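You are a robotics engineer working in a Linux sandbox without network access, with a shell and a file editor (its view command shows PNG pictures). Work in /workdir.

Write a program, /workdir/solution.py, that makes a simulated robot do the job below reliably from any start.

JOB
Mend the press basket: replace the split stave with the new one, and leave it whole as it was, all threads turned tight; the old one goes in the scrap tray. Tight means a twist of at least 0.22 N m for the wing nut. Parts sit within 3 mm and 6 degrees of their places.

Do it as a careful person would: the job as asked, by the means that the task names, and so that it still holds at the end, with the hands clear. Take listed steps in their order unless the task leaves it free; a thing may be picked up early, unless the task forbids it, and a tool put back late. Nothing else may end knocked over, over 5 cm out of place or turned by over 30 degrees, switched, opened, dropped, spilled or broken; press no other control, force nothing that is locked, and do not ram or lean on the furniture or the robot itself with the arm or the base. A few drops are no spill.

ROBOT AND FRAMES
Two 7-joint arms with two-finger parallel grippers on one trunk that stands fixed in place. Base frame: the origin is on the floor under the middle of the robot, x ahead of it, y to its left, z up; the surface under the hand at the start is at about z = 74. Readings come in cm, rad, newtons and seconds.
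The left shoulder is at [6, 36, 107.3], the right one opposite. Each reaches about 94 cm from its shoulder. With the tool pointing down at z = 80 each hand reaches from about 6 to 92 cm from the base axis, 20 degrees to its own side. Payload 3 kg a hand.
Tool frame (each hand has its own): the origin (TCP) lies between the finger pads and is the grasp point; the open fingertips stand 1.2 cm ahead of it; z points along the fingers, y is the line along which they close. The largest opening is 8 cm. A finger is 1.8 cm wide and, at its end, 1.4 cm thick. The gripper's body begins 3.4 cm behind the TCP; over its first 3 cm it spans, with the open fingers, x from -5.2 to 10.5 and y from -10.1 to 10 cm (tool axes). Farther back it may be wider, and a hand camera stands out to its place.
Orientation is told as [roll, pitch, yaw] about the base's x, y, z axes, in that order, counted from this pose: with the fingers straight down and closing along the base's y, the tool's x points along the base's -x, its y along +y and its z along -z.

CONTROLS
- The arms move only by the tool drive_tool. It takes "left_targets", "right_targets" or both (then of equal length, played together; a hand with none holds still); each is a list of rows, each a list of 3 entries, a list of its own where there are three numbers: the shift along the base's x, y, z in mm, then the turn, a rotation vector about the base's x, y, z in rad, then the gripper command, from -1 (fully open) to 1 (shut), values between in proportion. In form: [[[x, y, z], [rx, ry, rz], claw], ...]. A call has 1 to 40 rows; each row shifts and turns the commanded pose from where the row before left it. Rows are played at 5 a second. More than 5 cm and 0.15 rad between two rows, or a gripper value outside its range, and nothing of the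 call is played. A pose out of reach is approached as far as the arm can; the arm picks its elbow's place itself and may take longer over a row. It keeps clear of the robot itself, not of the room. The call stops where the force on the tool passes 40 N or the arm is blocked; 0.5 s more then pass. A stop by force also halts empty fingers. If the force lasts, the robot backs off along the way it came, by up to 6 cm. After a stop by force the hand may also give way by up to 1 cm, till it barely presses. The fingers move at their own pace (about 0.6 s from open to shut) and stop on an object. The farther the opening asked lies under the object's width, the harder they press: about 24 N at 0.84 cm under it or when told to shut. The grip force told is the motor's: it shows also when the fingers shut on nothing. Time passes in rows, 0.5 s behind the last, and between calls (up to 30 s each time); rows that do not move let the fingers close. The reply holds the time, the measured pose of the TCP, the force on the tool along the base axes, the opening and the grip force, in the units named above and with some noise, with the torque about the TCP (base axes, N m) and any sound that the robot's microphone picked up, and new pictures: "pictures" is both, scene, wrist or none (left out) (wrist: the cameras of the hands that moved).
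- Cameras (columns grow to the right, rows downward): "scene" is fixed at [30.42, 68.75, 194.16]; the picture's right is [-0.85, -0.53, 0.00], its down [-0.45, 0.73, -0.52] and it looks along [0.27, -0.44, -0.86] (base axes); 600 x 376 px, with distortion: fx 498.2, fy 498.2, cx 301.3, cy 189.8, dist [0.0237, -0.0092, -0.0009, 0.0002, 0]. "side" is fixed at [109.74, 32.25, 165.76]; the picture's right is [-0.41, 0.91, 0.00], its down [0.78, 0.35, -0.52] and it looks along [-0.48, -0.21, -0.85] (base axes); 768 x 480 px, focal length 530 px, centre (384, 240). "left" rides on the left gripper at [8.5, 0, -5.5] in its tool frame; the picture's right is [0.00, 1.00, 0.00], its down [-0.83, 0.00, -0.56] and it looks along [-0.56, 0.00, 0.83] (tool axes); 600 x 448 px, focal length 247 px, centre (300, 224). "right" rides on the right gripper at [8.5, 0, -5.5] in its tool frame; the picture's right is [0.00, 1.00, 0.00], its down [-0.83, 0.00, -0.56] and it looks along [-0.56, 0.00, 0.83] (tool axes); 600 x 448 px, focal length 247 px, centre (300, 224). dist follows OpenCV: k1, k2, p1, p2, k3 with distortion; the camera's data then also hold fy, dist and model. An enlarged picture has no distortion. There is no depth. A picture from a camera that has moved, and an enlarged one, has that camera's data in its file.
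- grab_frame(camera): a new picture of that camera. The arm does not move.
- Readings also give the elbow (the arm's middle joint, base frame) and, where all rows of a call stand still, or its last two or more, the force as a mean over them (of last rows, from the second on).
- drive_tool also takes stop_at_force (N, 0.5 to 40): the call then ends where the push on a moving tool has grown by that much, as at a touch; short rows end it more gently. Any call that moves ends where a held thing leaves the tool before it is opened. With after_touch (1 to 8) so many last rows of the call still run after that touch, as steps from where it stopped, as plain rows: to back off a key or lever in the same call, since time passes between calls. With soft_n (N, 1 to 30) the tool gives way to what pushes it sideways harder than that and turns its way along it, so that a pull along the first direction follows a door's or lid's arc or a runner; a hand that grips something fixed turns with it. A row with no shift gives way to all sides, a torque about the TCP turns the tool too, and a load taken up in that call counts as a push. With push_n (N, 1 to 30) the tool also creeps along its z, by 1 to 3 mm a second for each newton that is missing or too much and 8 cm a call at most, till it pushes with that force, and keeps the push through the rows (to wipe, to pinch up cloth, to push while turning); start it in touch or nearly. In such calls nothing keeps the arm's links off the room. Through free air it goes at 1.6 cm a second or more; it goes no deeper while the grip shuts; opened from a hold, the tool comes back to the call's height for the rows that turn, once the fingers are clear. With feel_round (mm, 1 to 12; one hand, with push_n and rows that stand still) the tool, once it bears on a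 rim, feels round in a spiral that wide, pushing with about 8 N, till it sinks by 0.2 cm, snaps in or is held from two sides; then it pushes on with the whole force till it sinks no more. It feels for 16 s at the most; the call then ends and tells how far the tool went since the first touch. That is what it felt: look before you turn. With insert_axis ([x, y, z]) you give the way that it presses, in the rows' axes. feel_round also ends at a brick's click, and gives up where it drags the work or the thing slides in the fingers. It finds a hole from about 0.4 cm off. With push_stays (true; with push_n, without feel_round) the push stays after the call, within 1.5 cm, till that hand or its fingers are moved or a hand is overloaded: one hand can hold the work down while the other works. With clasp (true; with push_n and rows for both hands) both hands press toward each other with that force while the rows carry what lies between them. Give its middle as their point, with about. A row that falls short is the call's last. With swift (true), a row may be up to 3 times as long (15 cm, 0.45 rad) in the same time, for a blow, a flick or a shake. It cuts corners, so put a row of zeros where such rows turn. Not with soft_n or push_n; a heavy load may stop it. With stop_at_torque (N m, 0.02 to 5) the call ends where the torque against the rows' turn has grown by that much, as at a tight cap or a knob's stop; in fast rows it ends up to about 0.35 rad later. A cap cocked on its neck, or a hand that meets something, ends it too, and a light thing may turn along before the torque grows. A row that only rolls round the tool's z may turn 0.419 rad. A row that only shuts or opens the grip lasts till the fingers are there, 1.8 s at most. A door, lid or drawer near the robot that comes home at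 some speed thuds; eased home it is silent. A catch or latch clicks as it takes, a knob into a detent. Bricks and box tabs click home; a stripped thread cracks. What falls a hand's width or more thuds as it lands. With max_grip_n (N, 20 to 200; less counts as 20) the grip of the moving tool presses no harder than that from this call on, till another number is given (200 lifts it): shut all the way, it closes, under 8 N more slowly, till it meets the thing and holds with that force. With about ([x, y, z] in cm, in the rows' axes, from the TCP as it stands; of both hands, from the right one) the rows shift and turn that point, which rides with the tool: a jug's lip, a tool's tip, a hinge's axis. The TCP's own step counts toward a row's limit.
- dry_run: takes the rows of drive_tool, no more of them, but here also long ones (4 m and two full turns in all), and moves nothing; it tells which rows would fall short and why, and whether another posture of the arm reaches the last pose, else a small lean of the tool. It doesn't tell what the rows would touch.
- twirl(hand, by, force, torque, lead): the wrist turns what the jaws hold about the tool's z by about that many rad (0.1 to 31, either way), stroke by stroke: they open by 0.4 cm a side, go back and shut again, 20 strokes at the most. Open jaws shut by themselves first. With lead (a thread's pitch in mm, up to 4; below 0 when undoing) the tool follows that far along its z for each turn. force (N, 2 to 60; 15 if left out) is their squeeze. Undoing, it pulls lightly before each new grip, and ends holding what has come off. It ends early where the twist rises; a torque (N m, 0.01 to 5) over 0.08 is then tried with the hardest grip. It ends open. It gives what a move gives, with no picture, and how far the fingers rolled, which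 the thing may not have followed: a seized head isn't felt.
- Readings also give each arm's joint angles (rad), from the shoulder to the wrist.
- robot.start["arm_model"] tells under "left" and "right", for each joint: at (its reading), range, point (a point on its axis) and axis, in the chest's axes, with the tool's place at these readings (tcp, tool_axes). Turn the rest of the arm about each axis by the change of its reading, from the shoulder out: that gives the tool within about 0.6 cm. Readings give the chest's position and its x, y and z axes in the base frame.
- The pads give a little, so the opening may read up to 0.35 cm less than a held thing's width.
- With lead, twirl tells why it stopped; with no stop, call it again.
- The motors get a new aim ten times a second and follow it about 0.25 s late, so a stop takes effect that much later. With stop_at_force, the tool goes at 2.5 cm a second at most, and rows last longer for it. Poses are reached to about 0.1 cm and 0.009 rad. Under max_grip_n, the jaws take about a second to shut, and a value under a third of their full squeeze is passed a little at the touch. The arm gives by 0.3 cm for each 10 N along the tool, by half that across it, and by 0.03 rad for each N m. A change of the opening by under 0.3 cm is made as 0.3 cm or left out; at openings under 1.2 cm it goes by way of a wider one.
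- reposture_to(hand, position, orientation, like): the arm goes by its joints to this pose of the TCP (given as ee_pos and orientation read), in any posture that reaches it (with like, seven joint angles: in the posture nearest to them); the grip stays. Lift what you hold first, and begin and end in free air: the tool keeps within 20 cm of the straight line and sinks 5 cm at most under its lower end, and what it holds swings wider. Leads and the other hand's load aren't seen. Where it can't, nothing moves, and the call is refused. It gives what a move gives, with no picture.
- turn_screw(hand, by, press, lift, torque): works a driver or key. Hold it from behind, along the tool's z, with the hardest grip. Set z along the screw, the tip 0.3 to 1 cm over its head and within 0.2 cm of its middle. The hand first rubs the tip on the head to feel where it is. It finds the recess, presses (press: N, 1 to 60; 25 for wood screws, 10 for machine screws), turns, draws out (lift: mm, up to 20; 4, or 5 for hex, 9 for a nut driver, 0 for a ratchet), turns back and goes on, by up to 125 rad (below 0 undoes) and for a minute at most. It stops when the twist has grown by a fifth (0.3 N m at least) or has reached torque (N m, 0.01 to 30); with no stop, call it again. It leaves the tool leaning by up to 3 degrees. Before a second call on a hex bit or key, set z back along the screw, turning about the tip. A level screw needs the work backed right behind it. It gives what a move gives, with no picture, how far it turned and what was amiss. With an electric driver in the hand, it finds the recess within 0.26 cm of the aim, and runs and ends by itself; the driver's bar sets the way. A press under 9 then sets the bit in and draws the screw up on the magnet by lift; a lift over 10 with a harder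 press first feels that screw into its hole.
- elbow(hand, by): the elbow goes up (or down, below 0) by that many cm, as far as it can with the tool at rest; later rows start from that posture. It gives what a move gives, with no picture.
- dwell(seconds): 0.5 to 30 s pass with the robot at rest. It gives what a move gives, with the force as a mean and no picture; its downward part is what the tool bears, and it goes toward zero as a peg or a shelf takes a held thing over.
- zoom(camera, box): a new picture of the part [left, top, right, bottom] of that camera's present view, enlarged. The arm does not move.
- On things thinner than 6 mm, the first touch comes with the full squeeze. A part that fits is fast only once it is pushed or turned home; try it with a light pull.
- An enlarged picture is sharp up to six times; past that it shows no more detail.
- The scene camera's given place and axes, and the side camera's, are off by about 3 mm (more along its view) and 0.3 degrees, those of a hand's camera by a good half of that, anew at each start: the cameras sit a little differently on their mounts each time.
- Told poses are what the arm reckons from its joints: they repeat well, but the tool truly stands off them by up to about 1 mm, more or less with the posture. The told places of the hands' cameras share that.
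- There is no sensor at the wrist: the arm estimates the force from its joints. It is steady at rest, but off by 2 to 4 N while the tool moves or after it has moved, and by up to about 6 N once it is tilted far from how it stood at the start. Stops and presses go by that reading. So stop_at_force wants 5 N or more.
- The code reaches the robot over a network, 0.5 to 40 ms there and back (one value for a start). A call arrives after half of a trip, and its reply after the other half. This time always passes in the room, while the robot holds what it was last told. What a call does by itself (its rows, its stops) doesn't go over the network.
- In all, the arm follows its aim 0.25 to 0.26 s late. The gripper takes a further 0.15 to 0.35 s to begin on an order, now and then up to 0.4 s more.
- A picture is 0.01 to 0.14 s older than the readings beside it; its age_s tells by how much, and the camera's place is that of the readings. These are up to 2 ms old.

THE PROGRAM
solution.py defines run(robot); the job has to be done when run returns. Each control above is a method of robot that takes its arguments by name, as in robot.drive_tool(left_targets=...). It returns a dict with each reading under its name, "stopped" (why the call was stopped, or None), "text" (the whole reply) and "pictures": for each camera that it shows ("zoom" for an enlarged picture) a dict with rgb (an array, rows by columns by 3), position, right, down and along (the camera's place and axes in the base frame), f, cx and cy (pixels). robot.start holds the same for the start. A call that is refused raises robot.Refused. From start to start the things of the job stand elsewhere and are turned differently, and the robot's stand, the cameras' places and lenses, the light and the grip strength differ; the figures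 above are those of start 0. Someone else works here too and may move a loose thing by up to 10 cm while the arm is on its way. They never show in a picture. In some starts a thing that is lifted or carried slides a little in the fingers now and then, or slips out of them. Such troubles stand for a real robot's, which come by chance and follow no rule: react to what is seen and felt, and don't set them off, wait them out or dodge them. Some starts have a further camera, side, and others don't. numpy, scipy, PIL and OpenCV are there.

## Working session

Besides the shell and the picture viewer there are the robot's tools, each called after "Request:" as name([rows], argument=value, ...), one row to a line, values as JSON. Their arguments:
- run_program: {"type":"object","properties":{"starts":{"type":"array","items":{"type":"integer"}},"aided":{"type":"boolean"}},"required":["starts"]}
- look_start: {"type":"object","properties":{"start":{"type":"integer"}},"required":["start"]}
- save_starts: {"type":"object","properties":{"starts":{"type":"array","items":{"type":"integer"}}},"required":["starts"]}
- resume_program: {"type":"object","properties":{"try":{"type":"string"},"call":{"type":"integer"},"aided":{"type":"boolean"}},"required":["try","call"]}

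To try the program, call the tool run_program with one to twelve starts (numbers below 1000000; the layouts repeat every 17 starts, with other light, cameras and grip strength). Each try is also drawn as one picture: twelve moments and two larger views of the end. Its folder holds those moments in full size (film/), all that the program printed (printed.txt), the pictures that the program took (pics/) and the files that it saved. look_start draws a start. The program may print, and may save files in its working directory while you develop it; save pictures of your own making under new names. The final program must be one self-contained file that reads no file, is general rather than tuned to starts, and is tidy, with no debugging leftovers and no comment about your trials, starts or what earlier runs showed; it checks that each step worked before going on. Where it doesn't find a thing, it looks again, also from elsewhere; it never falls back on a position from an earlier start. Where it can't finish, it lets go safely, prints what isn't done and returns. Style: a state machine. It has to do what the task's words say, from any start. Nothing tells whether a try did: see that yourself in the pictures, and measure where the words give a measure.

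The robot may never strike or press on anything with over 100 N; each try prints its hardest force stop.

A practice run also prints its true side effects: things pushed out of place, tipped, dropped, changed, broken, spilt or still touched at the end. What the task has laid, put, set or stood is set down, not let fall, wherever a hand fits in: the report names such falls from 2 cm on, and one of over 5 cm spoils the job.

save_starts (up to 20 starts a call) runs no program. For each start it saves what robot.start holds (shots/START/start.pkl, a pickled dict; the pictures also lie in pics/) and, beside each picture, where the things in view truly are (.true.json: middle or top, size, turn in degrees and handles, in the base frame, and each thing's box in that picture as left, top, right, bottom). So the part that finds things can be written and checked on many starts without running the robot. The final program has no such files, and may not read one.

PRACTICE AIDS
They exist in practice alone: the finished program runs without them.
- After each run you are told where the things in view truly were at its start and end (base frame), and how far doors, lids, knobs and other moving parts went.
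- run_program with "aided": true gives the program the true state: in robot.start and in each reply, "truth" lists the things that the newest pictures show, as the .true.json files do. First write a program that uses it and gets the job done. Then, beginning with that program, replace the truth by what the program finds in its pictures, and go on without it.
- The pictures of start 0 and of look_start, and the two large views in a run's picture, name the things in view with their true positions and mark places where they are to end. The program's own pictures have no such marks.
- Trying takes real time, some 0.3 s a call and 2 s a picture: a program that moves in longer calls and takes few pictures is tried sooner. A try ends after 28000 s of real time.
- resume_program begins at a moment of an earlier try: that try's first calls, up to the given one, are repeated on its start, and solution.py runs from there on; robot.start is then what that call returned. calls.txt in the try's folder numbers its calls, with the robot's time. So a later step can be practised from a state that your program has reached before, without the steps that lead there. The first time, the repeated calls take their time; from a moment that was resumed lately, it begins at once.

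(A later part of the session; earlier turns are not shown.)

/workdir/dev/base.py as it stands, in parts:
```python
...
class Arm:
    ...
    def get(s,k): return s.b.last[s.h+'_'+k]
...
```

```bash
cd /workdir; d=$(ls -d runs/* | tail -1); ls $d; cat $d/log.txt | cut -c1-330
```

```text
calls.txt
film
film.png
log.txt
pic_003_nutheld.pkl
pic_006_nuttable.pkl
pic_009_rod.pkl
pic_011_rod.pkl
pic_021_nutheld.pkl
pic_024_nuttable.pkl
pic_027_hoop.pkl
pic_029_hoopat.pkl
pic_031_hoopgrip.pkl
pic_033_hooplift.pkl
pic_035_hooplift.pkl
pic_037_hooplift.pkl
pic_039_hooplift.pkl
pic_041_hooplifted.pkl
pic_044_under.pkl
pic_046_under.pkl
pic_050_hooptable.pkl
pic_052_open.pkl
pic_054_open.pkl
pic_057_stavegrip.pkl
pic_060_stavepull.pkl
pic_062_staveheld.pkl
pic_066_pocket.pkl
pic_068_pocket.pkl
pic_070_pocket.pkl
pics
printed.txt
solution.py
#2 over l t 135.1 [61.95, 45.03, 77.51] [0.005, -0.002, 0.005] F [-2.2, -0.7, 0.5] T [0.12, -0.24, -0.02] w 4.13 38.4 q7 -0.314  
     wing nut [([62.0, 45.0, 76.8], -88.0, 0), ([61.2, 1.6, 86.6], -95.0, 0)]
#4 touch l t 137.8 [62.02, 44.95, 75.89] [0.005, 0.0, 0.005] F [-2.0, -0.7, 0.9] T [0.06, -0.21, -0.05] w 4.13 38.6 q7 -0.319 stopped in row 11 (left hand): the force on the tool changed by as much as was asked; the commanded pose now lies on the row's line, as far along as the tool got ["stopped in row 11 (left hand): the force
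#5 left nut l t 139.5 [62.03, 44.97, 81.83] [0.005, 0.0, 0.003] F [-1.8, 0.3, -0.9] T [-0.09, -0.2, 0.04] w 5.62 0.0 q7 -0.286  
     wing nut [([62.1, 45.0, 75.2], -89.0, 0), ([61.2, 1.6, 86.6], -95.0, 0)]
#7  l t 140.6 [61.95, 44.95, 93.92] [0.005, 0.0, 0.005] F [-0.8, -0.5, 0.0] T [0.02, -0.11, 0.03] w 5.62 0.1 q7 -0.209  
#8  l t 142.6 [61.51, 18.85, 92.8] [0.0, -0.188, -0.084] F [-1.5, -0.4, -0.2] T [0.0, -0.1, 0.04] w 5.62 0.0 q7 0.257  
#10  l t 144.3 [66.39, 18.51, 91.8] [-0.003, 0.56, -0.086] F [-2.9, 1.4, 1.3] T [-0.02, -0.35, 0.05] w 5.62 0.0 q7 0.131  
#12 at l t 148.1 [61.17, 1.68, 87.24] [-0.007, 0.0, 3.054] F [-1.1, 0.1, 0.0] T [0.04, -0.14, 0.05] w 5.62 0.0 q7 -2.477  
#13 strokes l t 158.2 [61.23, 1.6, 87.46] [-0.004, -0.002, 3.046] F [-0.9, -0.1, 0.4] T [0.03, 0.04, 0.01] w 5.43 0.1 q7 -2.489  
#14 strokes l t 168.3 [61.26, 1.61, 87.61] [-0.002, -0.002, 3.04] F [-1.1, -0.8, 0.3] T [0.08, -0.08, 0.07] w 5.43 0.1 q7 -2.496  
#15 strokes l t 178.5 [61.25, 1.62, 87.76] [-0.007, 0.0, 3.047] F [-0.7, -0.8, -0.9] T [0.06, -0.07, 0.03] w 5.43 0.1 q7 -2.485  
#16 strokes l t 188.8 [61.29, 1.68, 87.92] [-0.003, 0.002, 3.042] F [-0.4, 0.5, -0.5] T [-0.08, -0.03, 0.02] w 5.43 0.2 q7 -2.498  
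#17 strokes l t 199.3 [61.31, 1.66, 88.09] [-0.002, -0.004, 3.04] F [-0.9, -0.6, 0.7] T [0.02, -0.07, -0.09] w 5.43 0.0 q7 -2.494  
#18 strokes l t 207.3 [60.97, 1.46, 88.17] [-0.005, 0.002, -0.087] F [-6.6, -3.4, 0.7] T [-0.07, 0.03, -0.04] w 4.13 38.7 q7 0.393  
#19 pull l t 208.5 [60.94, 1.46, 88.29] [-0.005, 0.002, -0.087] F [-6.0, -3.8, -0.7] T [-0.06, 0.04, -0.04] w 4.13 39.0 q7 0.393  
#20 over l t 212.2 [68.0, 45.14, 77.81] [0.004, -0.005, 0.0] F [0.0, -0.2, -0.1] T [-0.06, -0.01, 0.02] w 4.13 39.2 q7 -0.347  
     wing nut [([62.1, 45.0, 75.2], -89.0, 0), ([68.2, 45.2, 77.0], -86.0, 1)]
#22 touch l t 215.0 [67.93, 45.11, 75.98] [-0.005, -0.005, 0.0] F [-0.4, -0.5, -0.5] T [0.08, -0.03, 0.0] w 4.13 38.9 q7 -0.361 stopped in row 11 (left hand): the force on the tool changed by as much as was asked; the commanded pose now lies on the row's line, as far along as the tool got ["stopped in row 11 (left hand): the for
#23 left nut l t 216.3 [67.93, 45.09, 81.91] [-0.005, -0.005, -0.002] F [-0.7, -0.4, 0.6] T [-0.06, -0.09, 0.0] w 5.62 0.1 q7 -0.332  
     wing nut [([62.1, 45.0, 75.2], -89.0, 0), ([68.1, 45.1, 75.2], -86.0, 0)]
#25  l t 217.4 [67.95, 45.09, 93.96] [-0.005, -0.005, 0.0] F [-0.6, -0.3, 0.0] T [0.01, 0.0, 0.02] w 5.62 0.1 q7 -0.264  
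#26  l t 219.8 [65.31, 9.87, 100.92] [0.004, 0.562, -0.089] F [-2.1, 1.3, 1.4] T [-0.08, -0.24, 0.02] w 5.62 0.0 q7 0.241  
     top hoop [([62.0, 10.1, 84.6], -96.0, 0)]
     juice pan [([61.9, 10.0, 80.4], -96.0, 0)]
#28 at hoop l t 223.9 [56.24, 10.62, 84.84] [0.002, 0.003, -1.663] F [-0.4, -0.8, -0.2] T [0.01, -0.13, 0.09] w 4.51 0.1 q7 -1.215  
#30 grip l t 225.7 [56.21, 10.62, 84.84] [0.0, 0.002, -1.665] F [-2.4, -0.6, 0.5] T [-0.23, -0.07, -0.1] w 2.27 38.6 q7 -1.218  
     top hoop [([62.0, 10.0, 84.6], -96.0, 0)]
#32 lift l t 227.0 [56.19, 10.65, 85.18] [-0.003, 0.003, -1.663] F [-0.8, -0.9, -3.3] T [0.04, 0.04, -0.05] w 2.27 38.6 q7 -1.216  
     top hoop [([62.0, 10.1, 85.0], -95.0, 0)]
     stave [([56.9, 7.1, 80.0], -60.0, 0), ([59.6, 4.7, 80.0], -24.0, 0), ([63.2, 4.3, 80.0], 12.0, 0), ([66.3, 6.1, 80.0], 48.0, 0), ([67.7, 9.4, 80.0], 84.0, 0), ([67.0, 12.9, 80.0], 120.0, 0), ([64.3, 15.3, 80.0], 156.0, 0), ([60.7, 15.7, 80.0], -168.0, 0), ([57.6, 13.9, 80.0], -132.0, 0)]
#34 lift l t 228.3 [56.23, 10.65, 85.55] [-0.003, 0.003, -1.665] F [-1.2, -0.4, -2.7] T [-0.06, 0.0, -0.06] w 2.27 39.0 q7 -1.216  
     top hoop [([62.0, 10.1, 85.3], -96.0, 0)]
     stave [([56.9, 7.1, 80.0], -60.0, 0), ([59.6, 4.7, 80.0], -24.0, 0), ([63.2, 4.3, 80.0], 12.0, 0), ([66.3, 6.1, 80.0], 48.0, 0), ([67.7, 9.4, 80.0], 84.0, 0), ([67.0, 12.9, 80.0], 120.0, 0), ([64.3, 15.3, 80.0], 156.0, 0), ([60.7, 15.7, 80.0], -168.0, 0), ([57.6, 13.9, 80.0], -132.0, 0)]
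#36 lift l t 229.7 [56.23, 10.66, 85.93] [-0.002, 0.002, -1.664] F [-1.6, -0.4, -3.0] T [-0.02, -0.04, -0.03] w 2.27 38.6 q7 -1.215  
     top hoop [([62.0, 10.1, 85.7], -95.0, 0)]
     stave [([56.9, 7.1, 80.0], -60.0, 0), ([59.6, 4.7, 80.0], -24.0, 0), ([63.2, 4.3, 80.0], 12.0, 0), ([66.3, 6.1, 80.0], 48.0, 0), ([67.7, 9.4, 80.0], 84.0, 0), ([67.0, 12.9, 80.0], 120.0, 0), ([64.3, 15.3, 80.0], 156.0, 0), ([60.7, 15.7, 80.0], -168.0, 0), ([57.6, 13.9, 80.0], -132.0, 0)]
#38 lift l t 231.0 [56.18, 10.67, 86.31] [-0.003, 0.004, -1.664] F [-1.6, -0.4, -3.1] T [-0.03, -0.02, -0.01] w 2.27 39.0 q7 -1.215  
     top hoop [([62.0, 10.1, 86.1], -95.0, 0)]
     stave [([56.9, 7.1, 80.0], -60.0, 0), ([59.6, 4.7, 80.0], -24.0, 0), ([63.2, 4.3, 80.0], 12.0, 0), ([66.3, 6.1, 80.0], 48.0, 0), ([67.7, 9.4, 80.0], 84.0, 0), ([67.0, 12.9, 80.0], 120.0, 0), ([64.3, 15.3, 80.0], 156.0, 0), ([60.7, 15.7, 80.0], -168.0, 0), ([57.6, 13.9, 80.0], -132.0, 0)]
#40 lifted l t 232.8 [56.2, 10.69, 90.45] [-0.003, 0.004, -1.664] F [-1.4, -1.1, -2.4] T [0.12, 0.01, -0.01] w 2.27 39.3 q7 -1.208  
     top hoop [([62.0, 10.1, 90.2], -95.0, 0)]
     stave [([56.9, 7.1, 80.0], -60.0, 0), ([59.6, 4.7, 80.0], -24.0, 0), ([63.2, 4.3, 80.0], 12.0, 0), ([66.3, 6.1, 80.0], 48.0, 0), ([67.7, 9.4, 80.0], 84.0, 0), ([67.0, 12.9, 80.0], 120.0, 0), ([64.3, 15.3, 80.0], 156.0, 0), ([60.7, 15.7, 80.0], -168.0, 0), ([57.6, 13.9, 80.0], -132.0, 0)]
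#42  l t 234.1 [56.24, 10.7, 104.43] [-0.003, 0.004, -1.664] F [-0.2, -0.7, -3.4] T [-0.01, 0.14, -0.04] w 2.27 38.7 q7 -1.197  
#43 right look r t 238.1 [61.91, -5.08, 103.06] [-0.016, -1.236, 1.588] F [1.8, 1.8, 2.7] T [-0.46, -0.01, 0.12] w 7.99 0.0 q7 -2.253  
     top hoop [([62.0, 10.1, 104.2], -95.0, 0)]
#45 tilt l t 239.6 [56.23, 10.61, 104.48] [0.004, -0.597, -1.658] F [-1.3, -0.3, -1.5] T [0.02, 0.11, 0.04] w 2.27 38.7 q7 -1.789  
     top hoop [([62.0, 9.9, 104.4], -95.0, 34)]
#47  l t 244.8 [62.01, 58.06, 77.53] [0.004, 0.003, -1.66] F [-1.0, -1.4, -1.9] T [0.1, 0.02, -0.03] w 2.27 38.5 q7 -2.272  
#48 touch l t 248.1 [61.98, 58.08, 75.23] [0.002, 0.003, -1.66] F [-0.7, 0.4, -2.4] T [-0.02, 0.0, -0.05] w 2.27 38.5 q7 -2.279 stopped in row 14 (left hand): the force on the tool changed by as much as was asked; the commanded pose now lies on the row's line, as far along as the tool got ["stopped in row 14 (left hand): the for
#49  l t 249.8 [61.98, 57.98, 85.2] [0.002, 0.003, -1.66] F [-0.2, 1.0, 0.0] T [-0.08, -0.02, -0.01] w 4.46 0.0 q7 -2.206  
     top hoop [([67.7, 57.5, 74.8], -95.0, 0)]
#51  r t 254.0 [64.94, 8.13, 100.09] [0.166, 0.393, 0.127] F [0.0, -1.2, 0.6] T [-0.16, -0.01, -0.15] w 7.99 0.1 q7 0.511  
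     stave [([56.9, 7.1, 80.0], -60.0, 0), ([59.6, 4.7, 80.0], -24.0, 0), ([63.2, 4.3, 80.0], 12.0, 0), ([66.3, 6.1, 80.0], 48.0, 0), ([67.7, 9.4, 80.0], 84.0, 0), ([67.0, 12.9, 80.0], 120.0, 0), ([64.3, 15.3, 80.0], 156.0, 0), ([60.7, 15.7, 80.0], -168.0, 0), ([57.6, 13.9, 80.0], -132.0, 0)]
     split stave [([56.2, 10.6, 80.0], -96.0, 0)]
#53  r t 256.1 [53.93, 9.02, 98.62] [0.032, -0.258, 0.11] F [-1.3, -0.6, 0.4] T [-0.04, 0.0, -0.03] w 7.99 0.1 q7 0.819  
#55 at stave r t 259.8 [55.81, 8.9, 85.57] [0.051, -0.157, 1.68] F [0.5, -0.7, 0.8] T [-0.07, 0.01, 0.09] w 3.21 0.2 q7 -0.986  
#56 grip r t 261.4 [55.86, 8.89, 85.58] [0.047, -0.157, 1.676] F [1.6, -1.3, 0.5] T [-0.1, -0.23, -0.18] w 1.11 38.8 q7 -0.979  
     split stave [([56.0, 10.6, 80.0], -94.0, 3)]
#58 pull r t 262.9 [55.83, 8.89, 86.14] [0.049, -0.155, 1.681] F [0.0, -0.2, -0.7] T [-0.26, -0.07, -0.1] w 1.08 38.8 q7 -0.983  
#59 pull r t 264.8 [55.81, 8.91, 88.64] [0.05, -0.157, 1.681] F [0.0, -0.6, -1.0] T [-0.23, -0.23, 0.11] w 1.05 38.9 q7 -0.984  
     split stave [([55.7, 10.9, 83.0], -91.0, 4)]
     stave [([56.5, 6.8, 80.0], -60.0, 7), ([59.6, 4.7, 80.0], -24.0, 0), ([63.2, 4.3, 80.0], 12.0, 0), ([66.3, 6.1, 80.0], 48.0, 0), ([67.7, 9.4, 80.0], 84.0, 0), ([67.0, 12.9, 80.0], 120.0, 0), ([64.3, 15.3, 80.0], 156.0, 0), ([60.7, 15.7, 80.0], -168.0, 0), ([57.6, 13.9, 80.0], -132.0, 0)]
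#61  r t 266.0 [55.8, 8.84, 98.61] [0.053, -0.156, 1.681] F [-0.7, -1.2, -0.5] T [-0.02, -0.01, -0.2] w 1.05 39.4 q7 -0.983  
     split stave [([55.7, 10.8, 93.0], -91.0, 4)]
#63  r t 268.9 [59.66, -21.65, 101.36] [0.053, -0.156, 1.682] F [-0.8, -1.1, 1.4] T [0.0, 0.04, -0.06] w 1.05 39.3 q7 -1.557  
#64  l t 270.8 [60.01, 39.94, 101.99] [0.002, 0.005, -1.66] F [-0.8, 0.4, 0.9] T [-0.05, -0.05, 0.0] w 4.46 0.1 q7 -1.738  
#65  l t 274.5 [59.64, 10.38, 92.8] [-0.002, 0.564, -0.089] F [-1.5, 1.0, 1.4] T [-0.21, -0.29, 0.05] w 4.46 0.0 q7 0.213  
#67  l t 276.8 [52.54, 11.0, 86.69] [-0.002, -0.1, -0.089] F [-0.9, -1.2, 1.0] T [0.02, -0.08, 0.03] w 4.46 0.0 q7 0.407  
#69  l t 278.7 [54.8, 13.13, 89.05] [0.0, -0.011, -0.991] F [-0.3, 0.1, -0.7] T [-0.06, -0.06, 0.02] w 4.46 0.1 q7 -0.571  
```

```bash
cd /workdir; cat > dev/ptile.py <<'E'
import cv2,numpy as np,sys,os,pickle
out=sys.argv[1]; n=int(sys.argv[2]); sc=float(os.environ.get('SC',1))
ims=[]
for f in sys.argv[3:]:
    im=pickle.load(open(f,'rb'))['rgb'][:,:,::-1].copy()
    im=cv2.resize(im,(int(600*sc),int(448*sc)),interpolation=cv2.INTER_AREA if sc<1 else cv2.INTER_CUBIC)
    cv2.putText(im,os.path.basename(f)[4:-4],(4,16),0,0.5,(0,255,255),1); ims.append(im)
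while len(ims)%n: ims.append(ims[0]*0)
cv2.imwrite(out,np.vstack([np.hstack(ims[i:i+n]) for i in range(0,len(ims),n)]))
E
cd runs/007_start7; python3 ../../dev/ptile.py ../../dev/t.png 3 pic_006* pic_009* pic_011* pic_027* pic_031* pic_041* pic_044* pic_046* pic_050*;  python3 ../../dev/ptile.py ../../dev/t2.png 3 pic_052* pic_054* pic_062* pic_066* pic_068* pic_070*
```

```text
(no output)
```

View /workdir/dev/t.png

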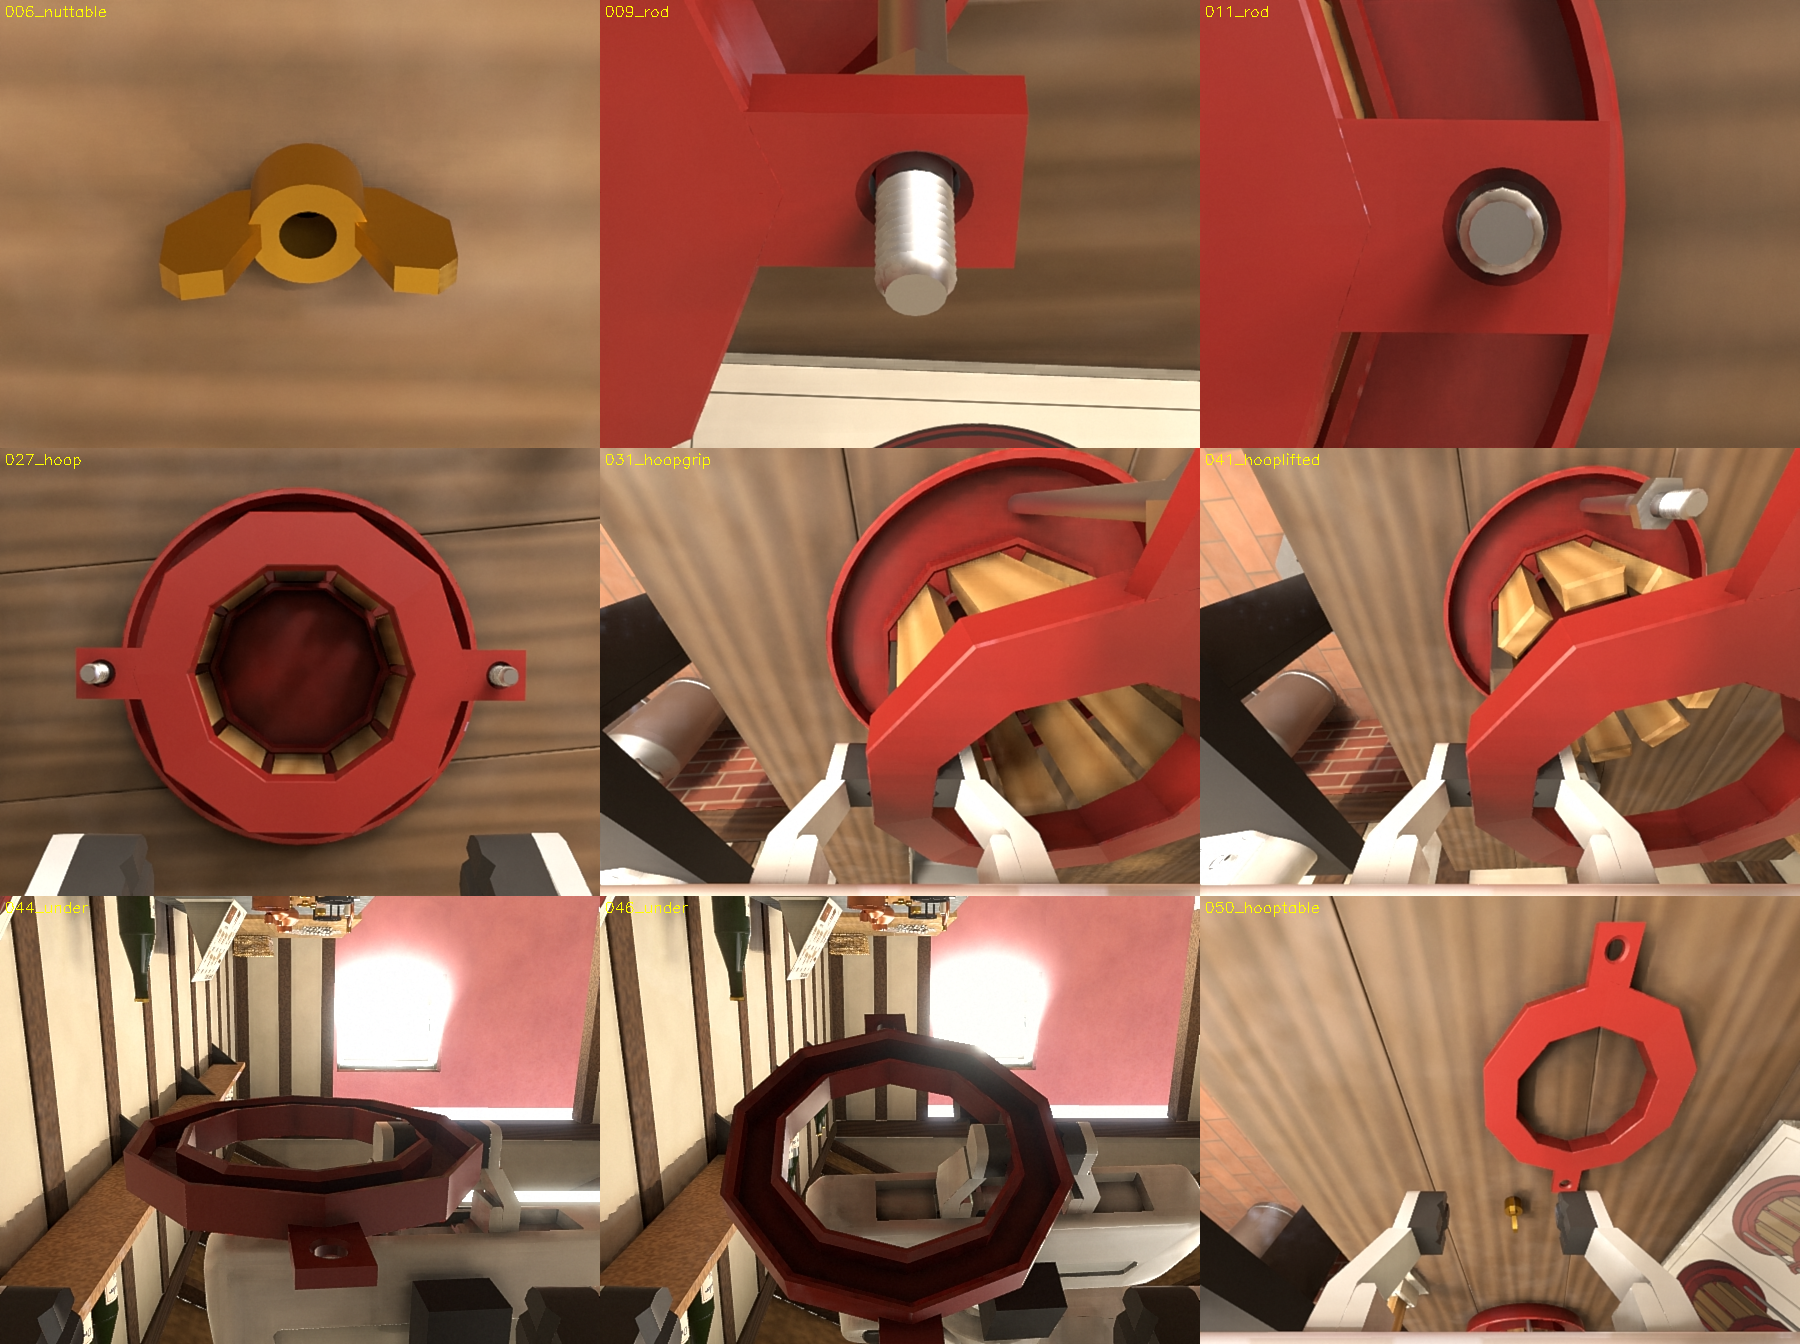

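View /workdir/dev/t2.png

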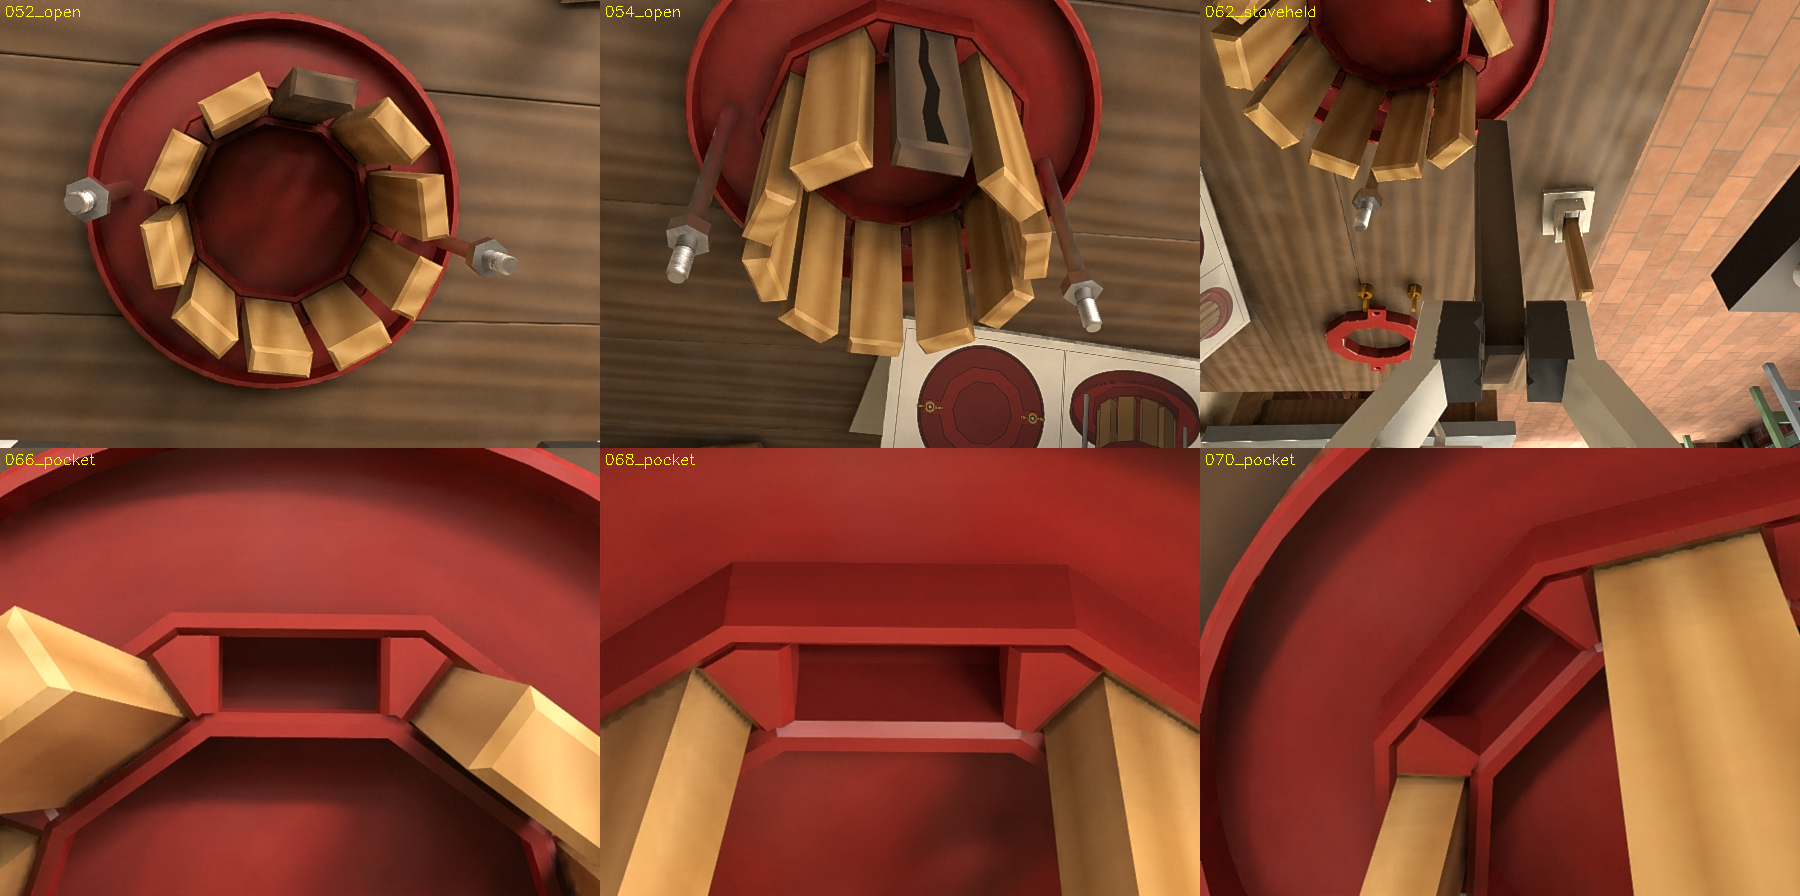

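```bash
cd /workdir
cat > dev/rect.py <<'E'
import pickle,cv2,numpy as np,sys
def proj(pic,P):
    d=P-pic['position']; z=d@pic['along']; x=(d@pic['right'])/z; y=(d@pic['down'])/z
    if 'dist' in pic:
        k1,k2,p1,p2,k3=pic['dist']; r2=x*x+y*y; s=1+k1*r2+k2*r2*r2+k3*r2**3
        x,y=x*s+2*p1*x*y+p2*(r2+2*x*x),y*s+p1*(r2+2*y*y)+2*p2*x*y
    u=pic['cx']+pic['f']*x; v=pic['cy']+pic.get('fy',pic['f'])*y
    u[z<1]=-10
    return u.astype('f4'),v.astype('f4')
ims=[]
for s in range(17):
    d=pickle.load(open(f'shots/{s}/start.pkl','rb'))
    X,Y=np.meshgrid(np.arange(130,20,-0.4),np.arange(100,-70,-0.4),indexing='ij')
    P=np.stack([X,Y,X*0+74],-1)
    im=None
    for c in sys.argv[1:]:
        p=d['pictures'][c]; u,v=proj(p,P); w=cv2.remap(p['rgb'][:,:,::-1],u,v,cv2.INTER_LINEAR)
        if im is None: im=w
        else: m=im.sum(2)==0; im[m]=w[m]
    for x in (40,60,80,100): cv2.line(im,(0,int((130-x)/.4)),(8,int((130-x)/.4)),(0,255,255))
    for y in (-60,-40,-20,0,20,40,60,80): cv2.line(im,(int((100-y)/.4),267),(int((100-y)/.4),275),(0,255,255),2 if y==0 else 1)
    cv2.putText(im,str(s),(5,25),0,0.9,(0,255,255),2); ims.append(im)
    from scipy.spatial.transform import Rotation as Rot
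    o=[]
    for h in ('left','right'):
        R=Rot.from_euler('xyz',d[h+'_orientation']).as_matrix()@np.diag([-1,1,-1.]); p=d['pictures'][h]
        o.append((((p['position']-d[h+'_ee_pos'])@R).round(2).tolist(),(p['along']@R).round(3).tolist(),p['f'],'dist' in p))
    print(s,o[0],o[1][2],d['pictures']['scene']['position'],d['pictures']['scene']['f'],d['pictures']['scene'].get('model'))
while len(ims)%4: ims.append(ims[0]*0)
cv2.imwrite('dev/t.png',np.vstack([np.hstack(ims[i:i+4]) for i in range(0,len(ims),4)]))
E
python3 dev/rect.py side scene
```

```text
0 ([8.49, 0.11, -5.54], [-0.562, -0.001, 0.827], 247.3, False) 247.3 [ 30.42  68.75 194.16] 498.2 radial
1 ([8.43, -0.12, -5.53], [-0.563, 0.001, 0.826], 247.3, False) 247.3 [  7.36 102.02 158.26] 498.2 radial
2 ([8.53, -0.13, -5.51], [-0.563, -0.001, 0.826], 247.3, False) 247.3 [ -0.3  104.11 162.88] 498.2 radial
3 ([8.37, 0.02, -5.55], [-0.562, 0.0, 0.827], 247.3, False) 247.3 [ 90.63  70.7  162.79] 345.5 radial
4 ([8.59, 0.07, -5.52], [-0.561, 0.0, 0.828], 247.3, False) 247.3 [ 28.7   75.84 146.84] 498.2 radial
5 ([8.59, 0.1, -5.53], [-0.564, -0.001, 0.826], 247.3, False) 247.3 [104.27 -63.26 149.91] 388.4 radial
6 ([8.55, -0.16, -5.54], [-0.563, -0.001, 0.827], 247.3, False) 247.3 [ 31.33 -69.13 201.47] 498.2 radial
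7 ([8.46, -0.1, -5.52], [-0.563, 0.001, 0.826], 247.3, False) 247.3 [ 34.55  83.15 146.3 ] 498.2 radial
8 ([8.63, 0.0, -5.51], [-0.562, 0.001, 0.827], 247.3, False) 247.3 [ 43.11  84.45 148.53] 480.3 radial
9 ([8.55, -0.11, -5.53], [-0.563, 0.0, 0.827], 247.3, False) 247.3 [ 72.75  97.14 165.61] 498.2 radial
10 ([8.48, 0.13, -5.53], [-0.562, 0.002, 0.827], 247.3, False) 247.3 [ 84.99  63.7  167.94] 359.8 radial
11 ([8.63, -0.08, -5.54], [-0.562, -0.002, 0.827], 247.3, False) 247.3 [ 37.97  78.29 153.45] 454.0 radial
12 ([8.4, 0.06, -5.54], [-0.562, 0.0, 0.827], 247.3, False) 247.3 [ 12.09  80.1  149.66] 498.2 radial
13 ([8.4, -0.02, -5.51], [-0.563, 0.0, 0.827], 247.3, False) 247.3 [ 47.53  72.71 162.33] 459.7 radial
14 ([8.66, 0.01, -5.54], [-0.562, -0.0, 0.827], 247.3, False) 247.3 [ 21.74  76.31 141.96] 498.2 radial
15 ([8.47, -0.1, -5.54], [-0.562, -0.0, 0.827], 247.3, False) 247.3 [ 16.58  69.13 153.85] 498.2 radial
16 ([8.55, 0.13, -5.51], [-0.562, 0.001, 0.827], 247.3, False) 247.3 [ 76.31  66.61 154.88] 448.5 radial
```

View /workdir/dev/t.png

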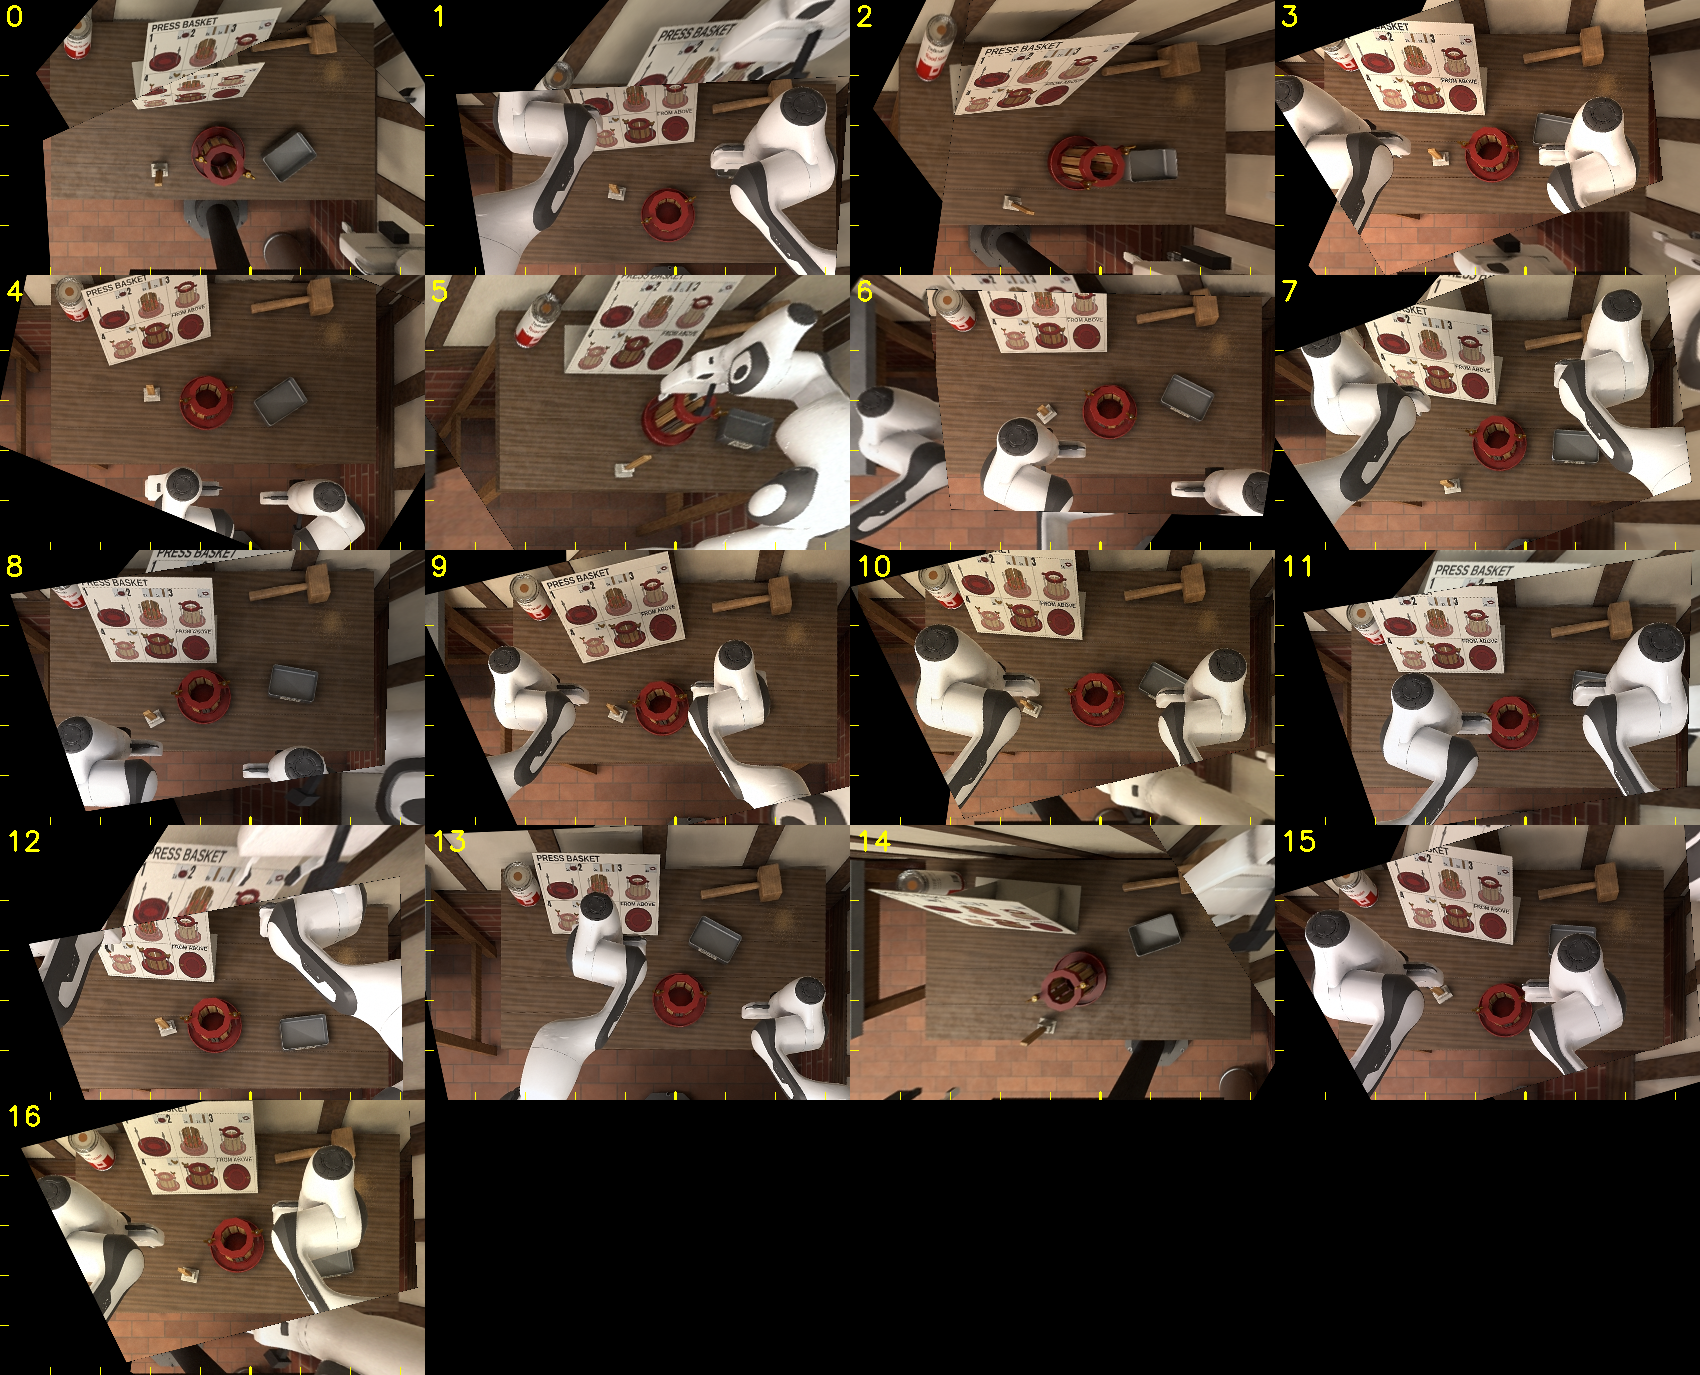

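```bash
cd /workdir
cat > dev/pick.py <<'E'
import json,pickle,cv2,numpy as np
def load(f):
    if f.endswith('pkl'): return pickle.load(open(f,'rb'))
    p={k:(np.array(v) if isinstance(v,list) else v) for k,v in json.load(open(f[:-4]+'.json')).items()}; p['rgb']=cv2.imread(f)[:,:,::-1].copy(); return p
def back(p,uv,p0,n):
    d=p['along']+(uv[0]+.5-p['cx'])/p['f']*p['right']+(uv[1]+.5-p['cy'])/p['f']*p['down']
    return p['position']+d*((p0-p['position'])@n)/(d@n)
E
python3 - <<'E'
import sys; sys.path.insert(0,'dev')
from pick import *
yaw=np.radians(-5); u=np.array([-np.sin(yaw),np.cos(yaw),0]); n=np.array([np.cos(yaw),np.sin(yaw),0]); Z=np.array([0,0,1.])
c=np.array([62.02,10.12,74]); nut=c+8.6*u+11.4*Z
def show(tag,p,pts,p0,nn,o):
    print(tag,[tuple(np.round([(q:=back(p,x,p0,nn)-o)@u,q@n,q@Z],2).tolist()) for x in pts])
p=load('runs/003_start7/pics/012_zoom.png')
show('wing',p,[(246,157),(220,165),(154,229),(152,290),(175,317),(218,311),(257,228),(377,160),(403,165),(468,232),(471,291),(447,318),(404,311),(365,229)],nut-0.23*n,n,nut)
show('ear',p,[(186,73),(396,74),(396,115),(184,114)],nut-1.1*n,n,nut)
show('hex',p,[(255,45),(313,31),(369,45)],nut-0.6*n,n,nut)
p=load('runs/003_start7/pics/008_zoom.png')
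show('wing',p,[(240,167),(207,171),(136,220),(131,276),(154,294),(210,290),(250,221),(382,167),(416,171),(487,220),(494,277),(472,294),(416,289),(372,221)],nut-0.23*n,n,nut)
p=load('runs/003_start7/pics/005_zoom.png')
show('hubtop',p,[(310,156),(310,305),(310,196),(310,266),(275,231),(346,231)],nut+1.2*Z,Z,nut)
show('wingtop',p,[(140,214),(140,254),(470,215),(470,255)],nut+2.4*Z,Z,nut)
show('ear',p,[(396,142),(396,312),(178,141),(24,225)],nut,Z,c)
p=load('runs/007_start7/pic_011_rod.pkl')
show('hole',p,[(243,226),(361,226),(302,168),(302,285)],nut,Z,nut)
show('rodtop',p,[(268,233),(334,233),(258,231),(346,231)],nut+1.4*Z,Z,nut)
p=load('runs/007_start7/pic_027_hoop.pkl')
c2=np.array([61.95,10.03,74])
show('hoop',p,[(246,64),(354,65),(268,121),(336,121),(266,327),(337,327),(245,385),(357,385),(76,200),(526,203),(188,224),(414,226)],nut,Z,c2)
show('rim',p,[(300,40),(300,47),(300,397)],c+2.4*Z,Z,c2)
p=load('runs/007_start7/pic_066_pocket.pkl')
for z in (2.0,2.4,2.8): show('pocket',p,[(169,165),(432,167),(178,180),(425,182),(220,188),(382,190),(220,262),(382,264),(210,288),(392,290)],c+z*Z,Z,c2)
p=load('runs/007_start7/pic_068_pocket.pkl')
for z in (2.0,2.4,2.8): show('pocket',p,[(124,179),(477,179),(133,195),(468,196),(178,303),(424,303)],c+z*Z,Z,c2)
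show('pocketfoot',p,[(132,115),(470,117)],c2-6.95*n,n,c2)
p=load('runs/002_start7/pics/023_zoom.png'); h=np.array([45.6,29.2,74]); yaw=np.radians(9); u=np.array([-np.sin(yaw),np.cos(yaw),0]); n=np.array([np.cos(yaw),np.sin(yaw),0])
show('holder',p,[(213,41),(420,67),(388,195),(202,172)],h+0.8*Z,Z,h)
show('holder2',p,[(232,110),(391,128),(375,197),(226,181)],h+2.2*Z,Z,h)
show('stavetop',p,[(260,344),(357,352),(356,374),(256,367)],h+10.8*Z,Z,h)
show('staveface',p,[(253,330),(366,342),(265,133),(355,143)],h-0.6*n,n,h)
E
```

```text
wing [(-0.81, -0.23, 0.42), (-1.16, -0.23, 0.53), (-2.02, -0.23, 1.44), (-2.02, -0.23, 2.28), (-1.71, -0.23, 2.64), (-1.15, -0.23, 2.56), (-0.66, -0.23, 1.42), (0.95, -0.23, 0.46), (1.3, -0.23, 0.53), (2.15, -0.23, 1.48), (2.16, -0.23, 2.29), (1.83, -0.23, 2.65), (1.28, -0.23, 2.56), (0.78, -0.23, 1.44)]
ear [(-1.58, -1.1, -0.43), (1.17, -1.1, -0.42), (1.16, -1.1, 0.16), (-1.59, -1.1, 0.14)]
hex [(-0.7, -0.6, -1.07), (0.09, -0.6, -1.27), (0.85, -0.6, -1.07)]
wing [(-0.82, -0.23, 0.54), (-1.22, -0.23, 0.62), (-2.03, -0.23, 1.47), (-2.02, -0.23, 2.38), (-1.73, -0.23, 2.66), (-1.1, -0.23, 2.6), (-0.67, -0.23, 1.49), (0.94, -0.23, 0.55), (1.36, -0.23, 0.62), (2.16, -0.23, 1.48), (2.16, -0.23, 2.4), (1.88, -0.23, 2.67), (1.25, -0.23, 2.59), (0.78, -0.23, 1.49)]
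hubtop [(0.07, -0.71, 1.2), (0.07, 1.11, 1.2), (0.07, -0.22, 1.2), (0.07, 0.63, 1.2), (-0.36, 0.2, 1.2), (0.51, 0.2, 1.2)]
wingtop [(-1.87, -0.05, 2.4), (-1.87, 0.41, 2.4), (1.88, -0.03, 2.4), (1.88, 0.42, 2.4)]
ear [(9.79, -0.9, 11.4), (9.79, 1.31, 11.4), (6.97, -0.91, 11.4), (4.96, 0.18, 11.4)]
hole [(-0.64, 0.16, 0.0), (0.6, 0.16, 0.0), (-0.02, -0.45, 0.0), (-0.02, 0.79, 0.0)]
rodtop [(-0.34, 0.17, 1.4), (0.29, 0.17, 1.4), (-0.44, 0.15, 1.4), (0.41, 0.15, 1.4)]
hoop [(-2.21, -6.78, 11.4), (2.45, -6.73, 11.4), (-1.27, -4.34, 11.4), (1.67, -4.33, 11.4), (-1.4, 4.64, 11.4), (1.72, 4.65, 11.4), (-2.33, 7.21, 11.4), (2.6, 7.23, 11.4), (-9.63, -0.94, 11.4), (9.96, -0.76, 11.4), (-4.77, 0.11, 11.4), (5.08, 0.23, 11.4)]
rim [(0.15, -10.33, 2.4), (0.15, -9.93, 2.4), (0.1, 10.89, 2.4)]
pocket [(-2.21, -6.68, 2.0), (2.42, -6.64, 2.0), (-2.05, -6.41, 2.0), (2.3, -6.38, 2.0), (-1.31, -6.27, 2.0), (1.54, -6.24, 2.0), (-1.31, -4.97, 2.0), (1.54, -4.93, 2.0), (-1.49, -4.51, 2.0), (1.72, -4.47, 2.0)]
pocket [(-2.17, -6.67, 2.4), (2.39, -6.64, 2.4), (-2.02, -6.41, 2.4), (2.27, -6.38, 2.4), (-1.29, -6.28, 2.4), (1.52, -6.24, 2.4), (-1.29, -4.99, 2.4), (1.52, -4.95, 2.4), (-1.47, -4.54, 2.4), (1.7, -4.5, 2.4)]
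pocket [(-2.14, -6.67, 2.8), (2.35, -6.64, 2.8), (-1.98, -6.42, 2.8), (2.23, -6.38, 2.8), (-1.27, -6.28, 2.8), (1.5, -6.24, 2.8), (-1.27, -5.01, 2.8), (1.5, -4.98, 2.8), (-1.44, -4.57, 2.8), (1.67, -4.53, 2.8)]
pocket [(-2.25, -6.4, 2.0), (2.38, -6.39, 2.0), (-2.15, -6.13, 2.0), (2.29, -6.11, 2.0), (-1.66, -4.18, 2.0), (1.8, -4.18, 2.0)]
pocket [(-2.19, -6.71, 2.4), (2.32, -6.71, 2.4), (-2.09, -6.45, 2.4), (2.23, -6.43, 2.4), (-1.61, -4.55, 2.4), (1.76, -4.55, 2.4)]
pocket [(-2.13, -7.02, 2.8), (2.26, -7.02, 2.8), (-2.03, -6.77, 2.8), (2.17, -6.75, 2.8), (-1.57, -4.92, 2.8), (1.71, -4.92, 2.8)]
pocketfoot [(-2.16, -6.95, 1.33), (2.3, -6.95, 1.38)]
holder [(-3.1, -2.42, 0.8), (3.33, -2.44, 0.8), (3.38, 2.68, 0.8), (-3.06, 2.61, 0.8)]
holder2 [(-2.3, -0.95, 2.2), (2.61, -1.0, 2.2), (2.65, 1.74, 2.2), (-2.23, 1.78, 2.2)]
stavetop [(-1.06, -0.12, 10.8), (1.29, -0.17, 10.8), (1.41, 0.63, 10.8), (-1.06, 0.72, 10.8)]
staveface [(-1.28, -0.6, 10.82), (1.42, -0.6, 10.85), (-1.24, -0.6, 2.7), (1.53, -0.6, 2.66)]
```

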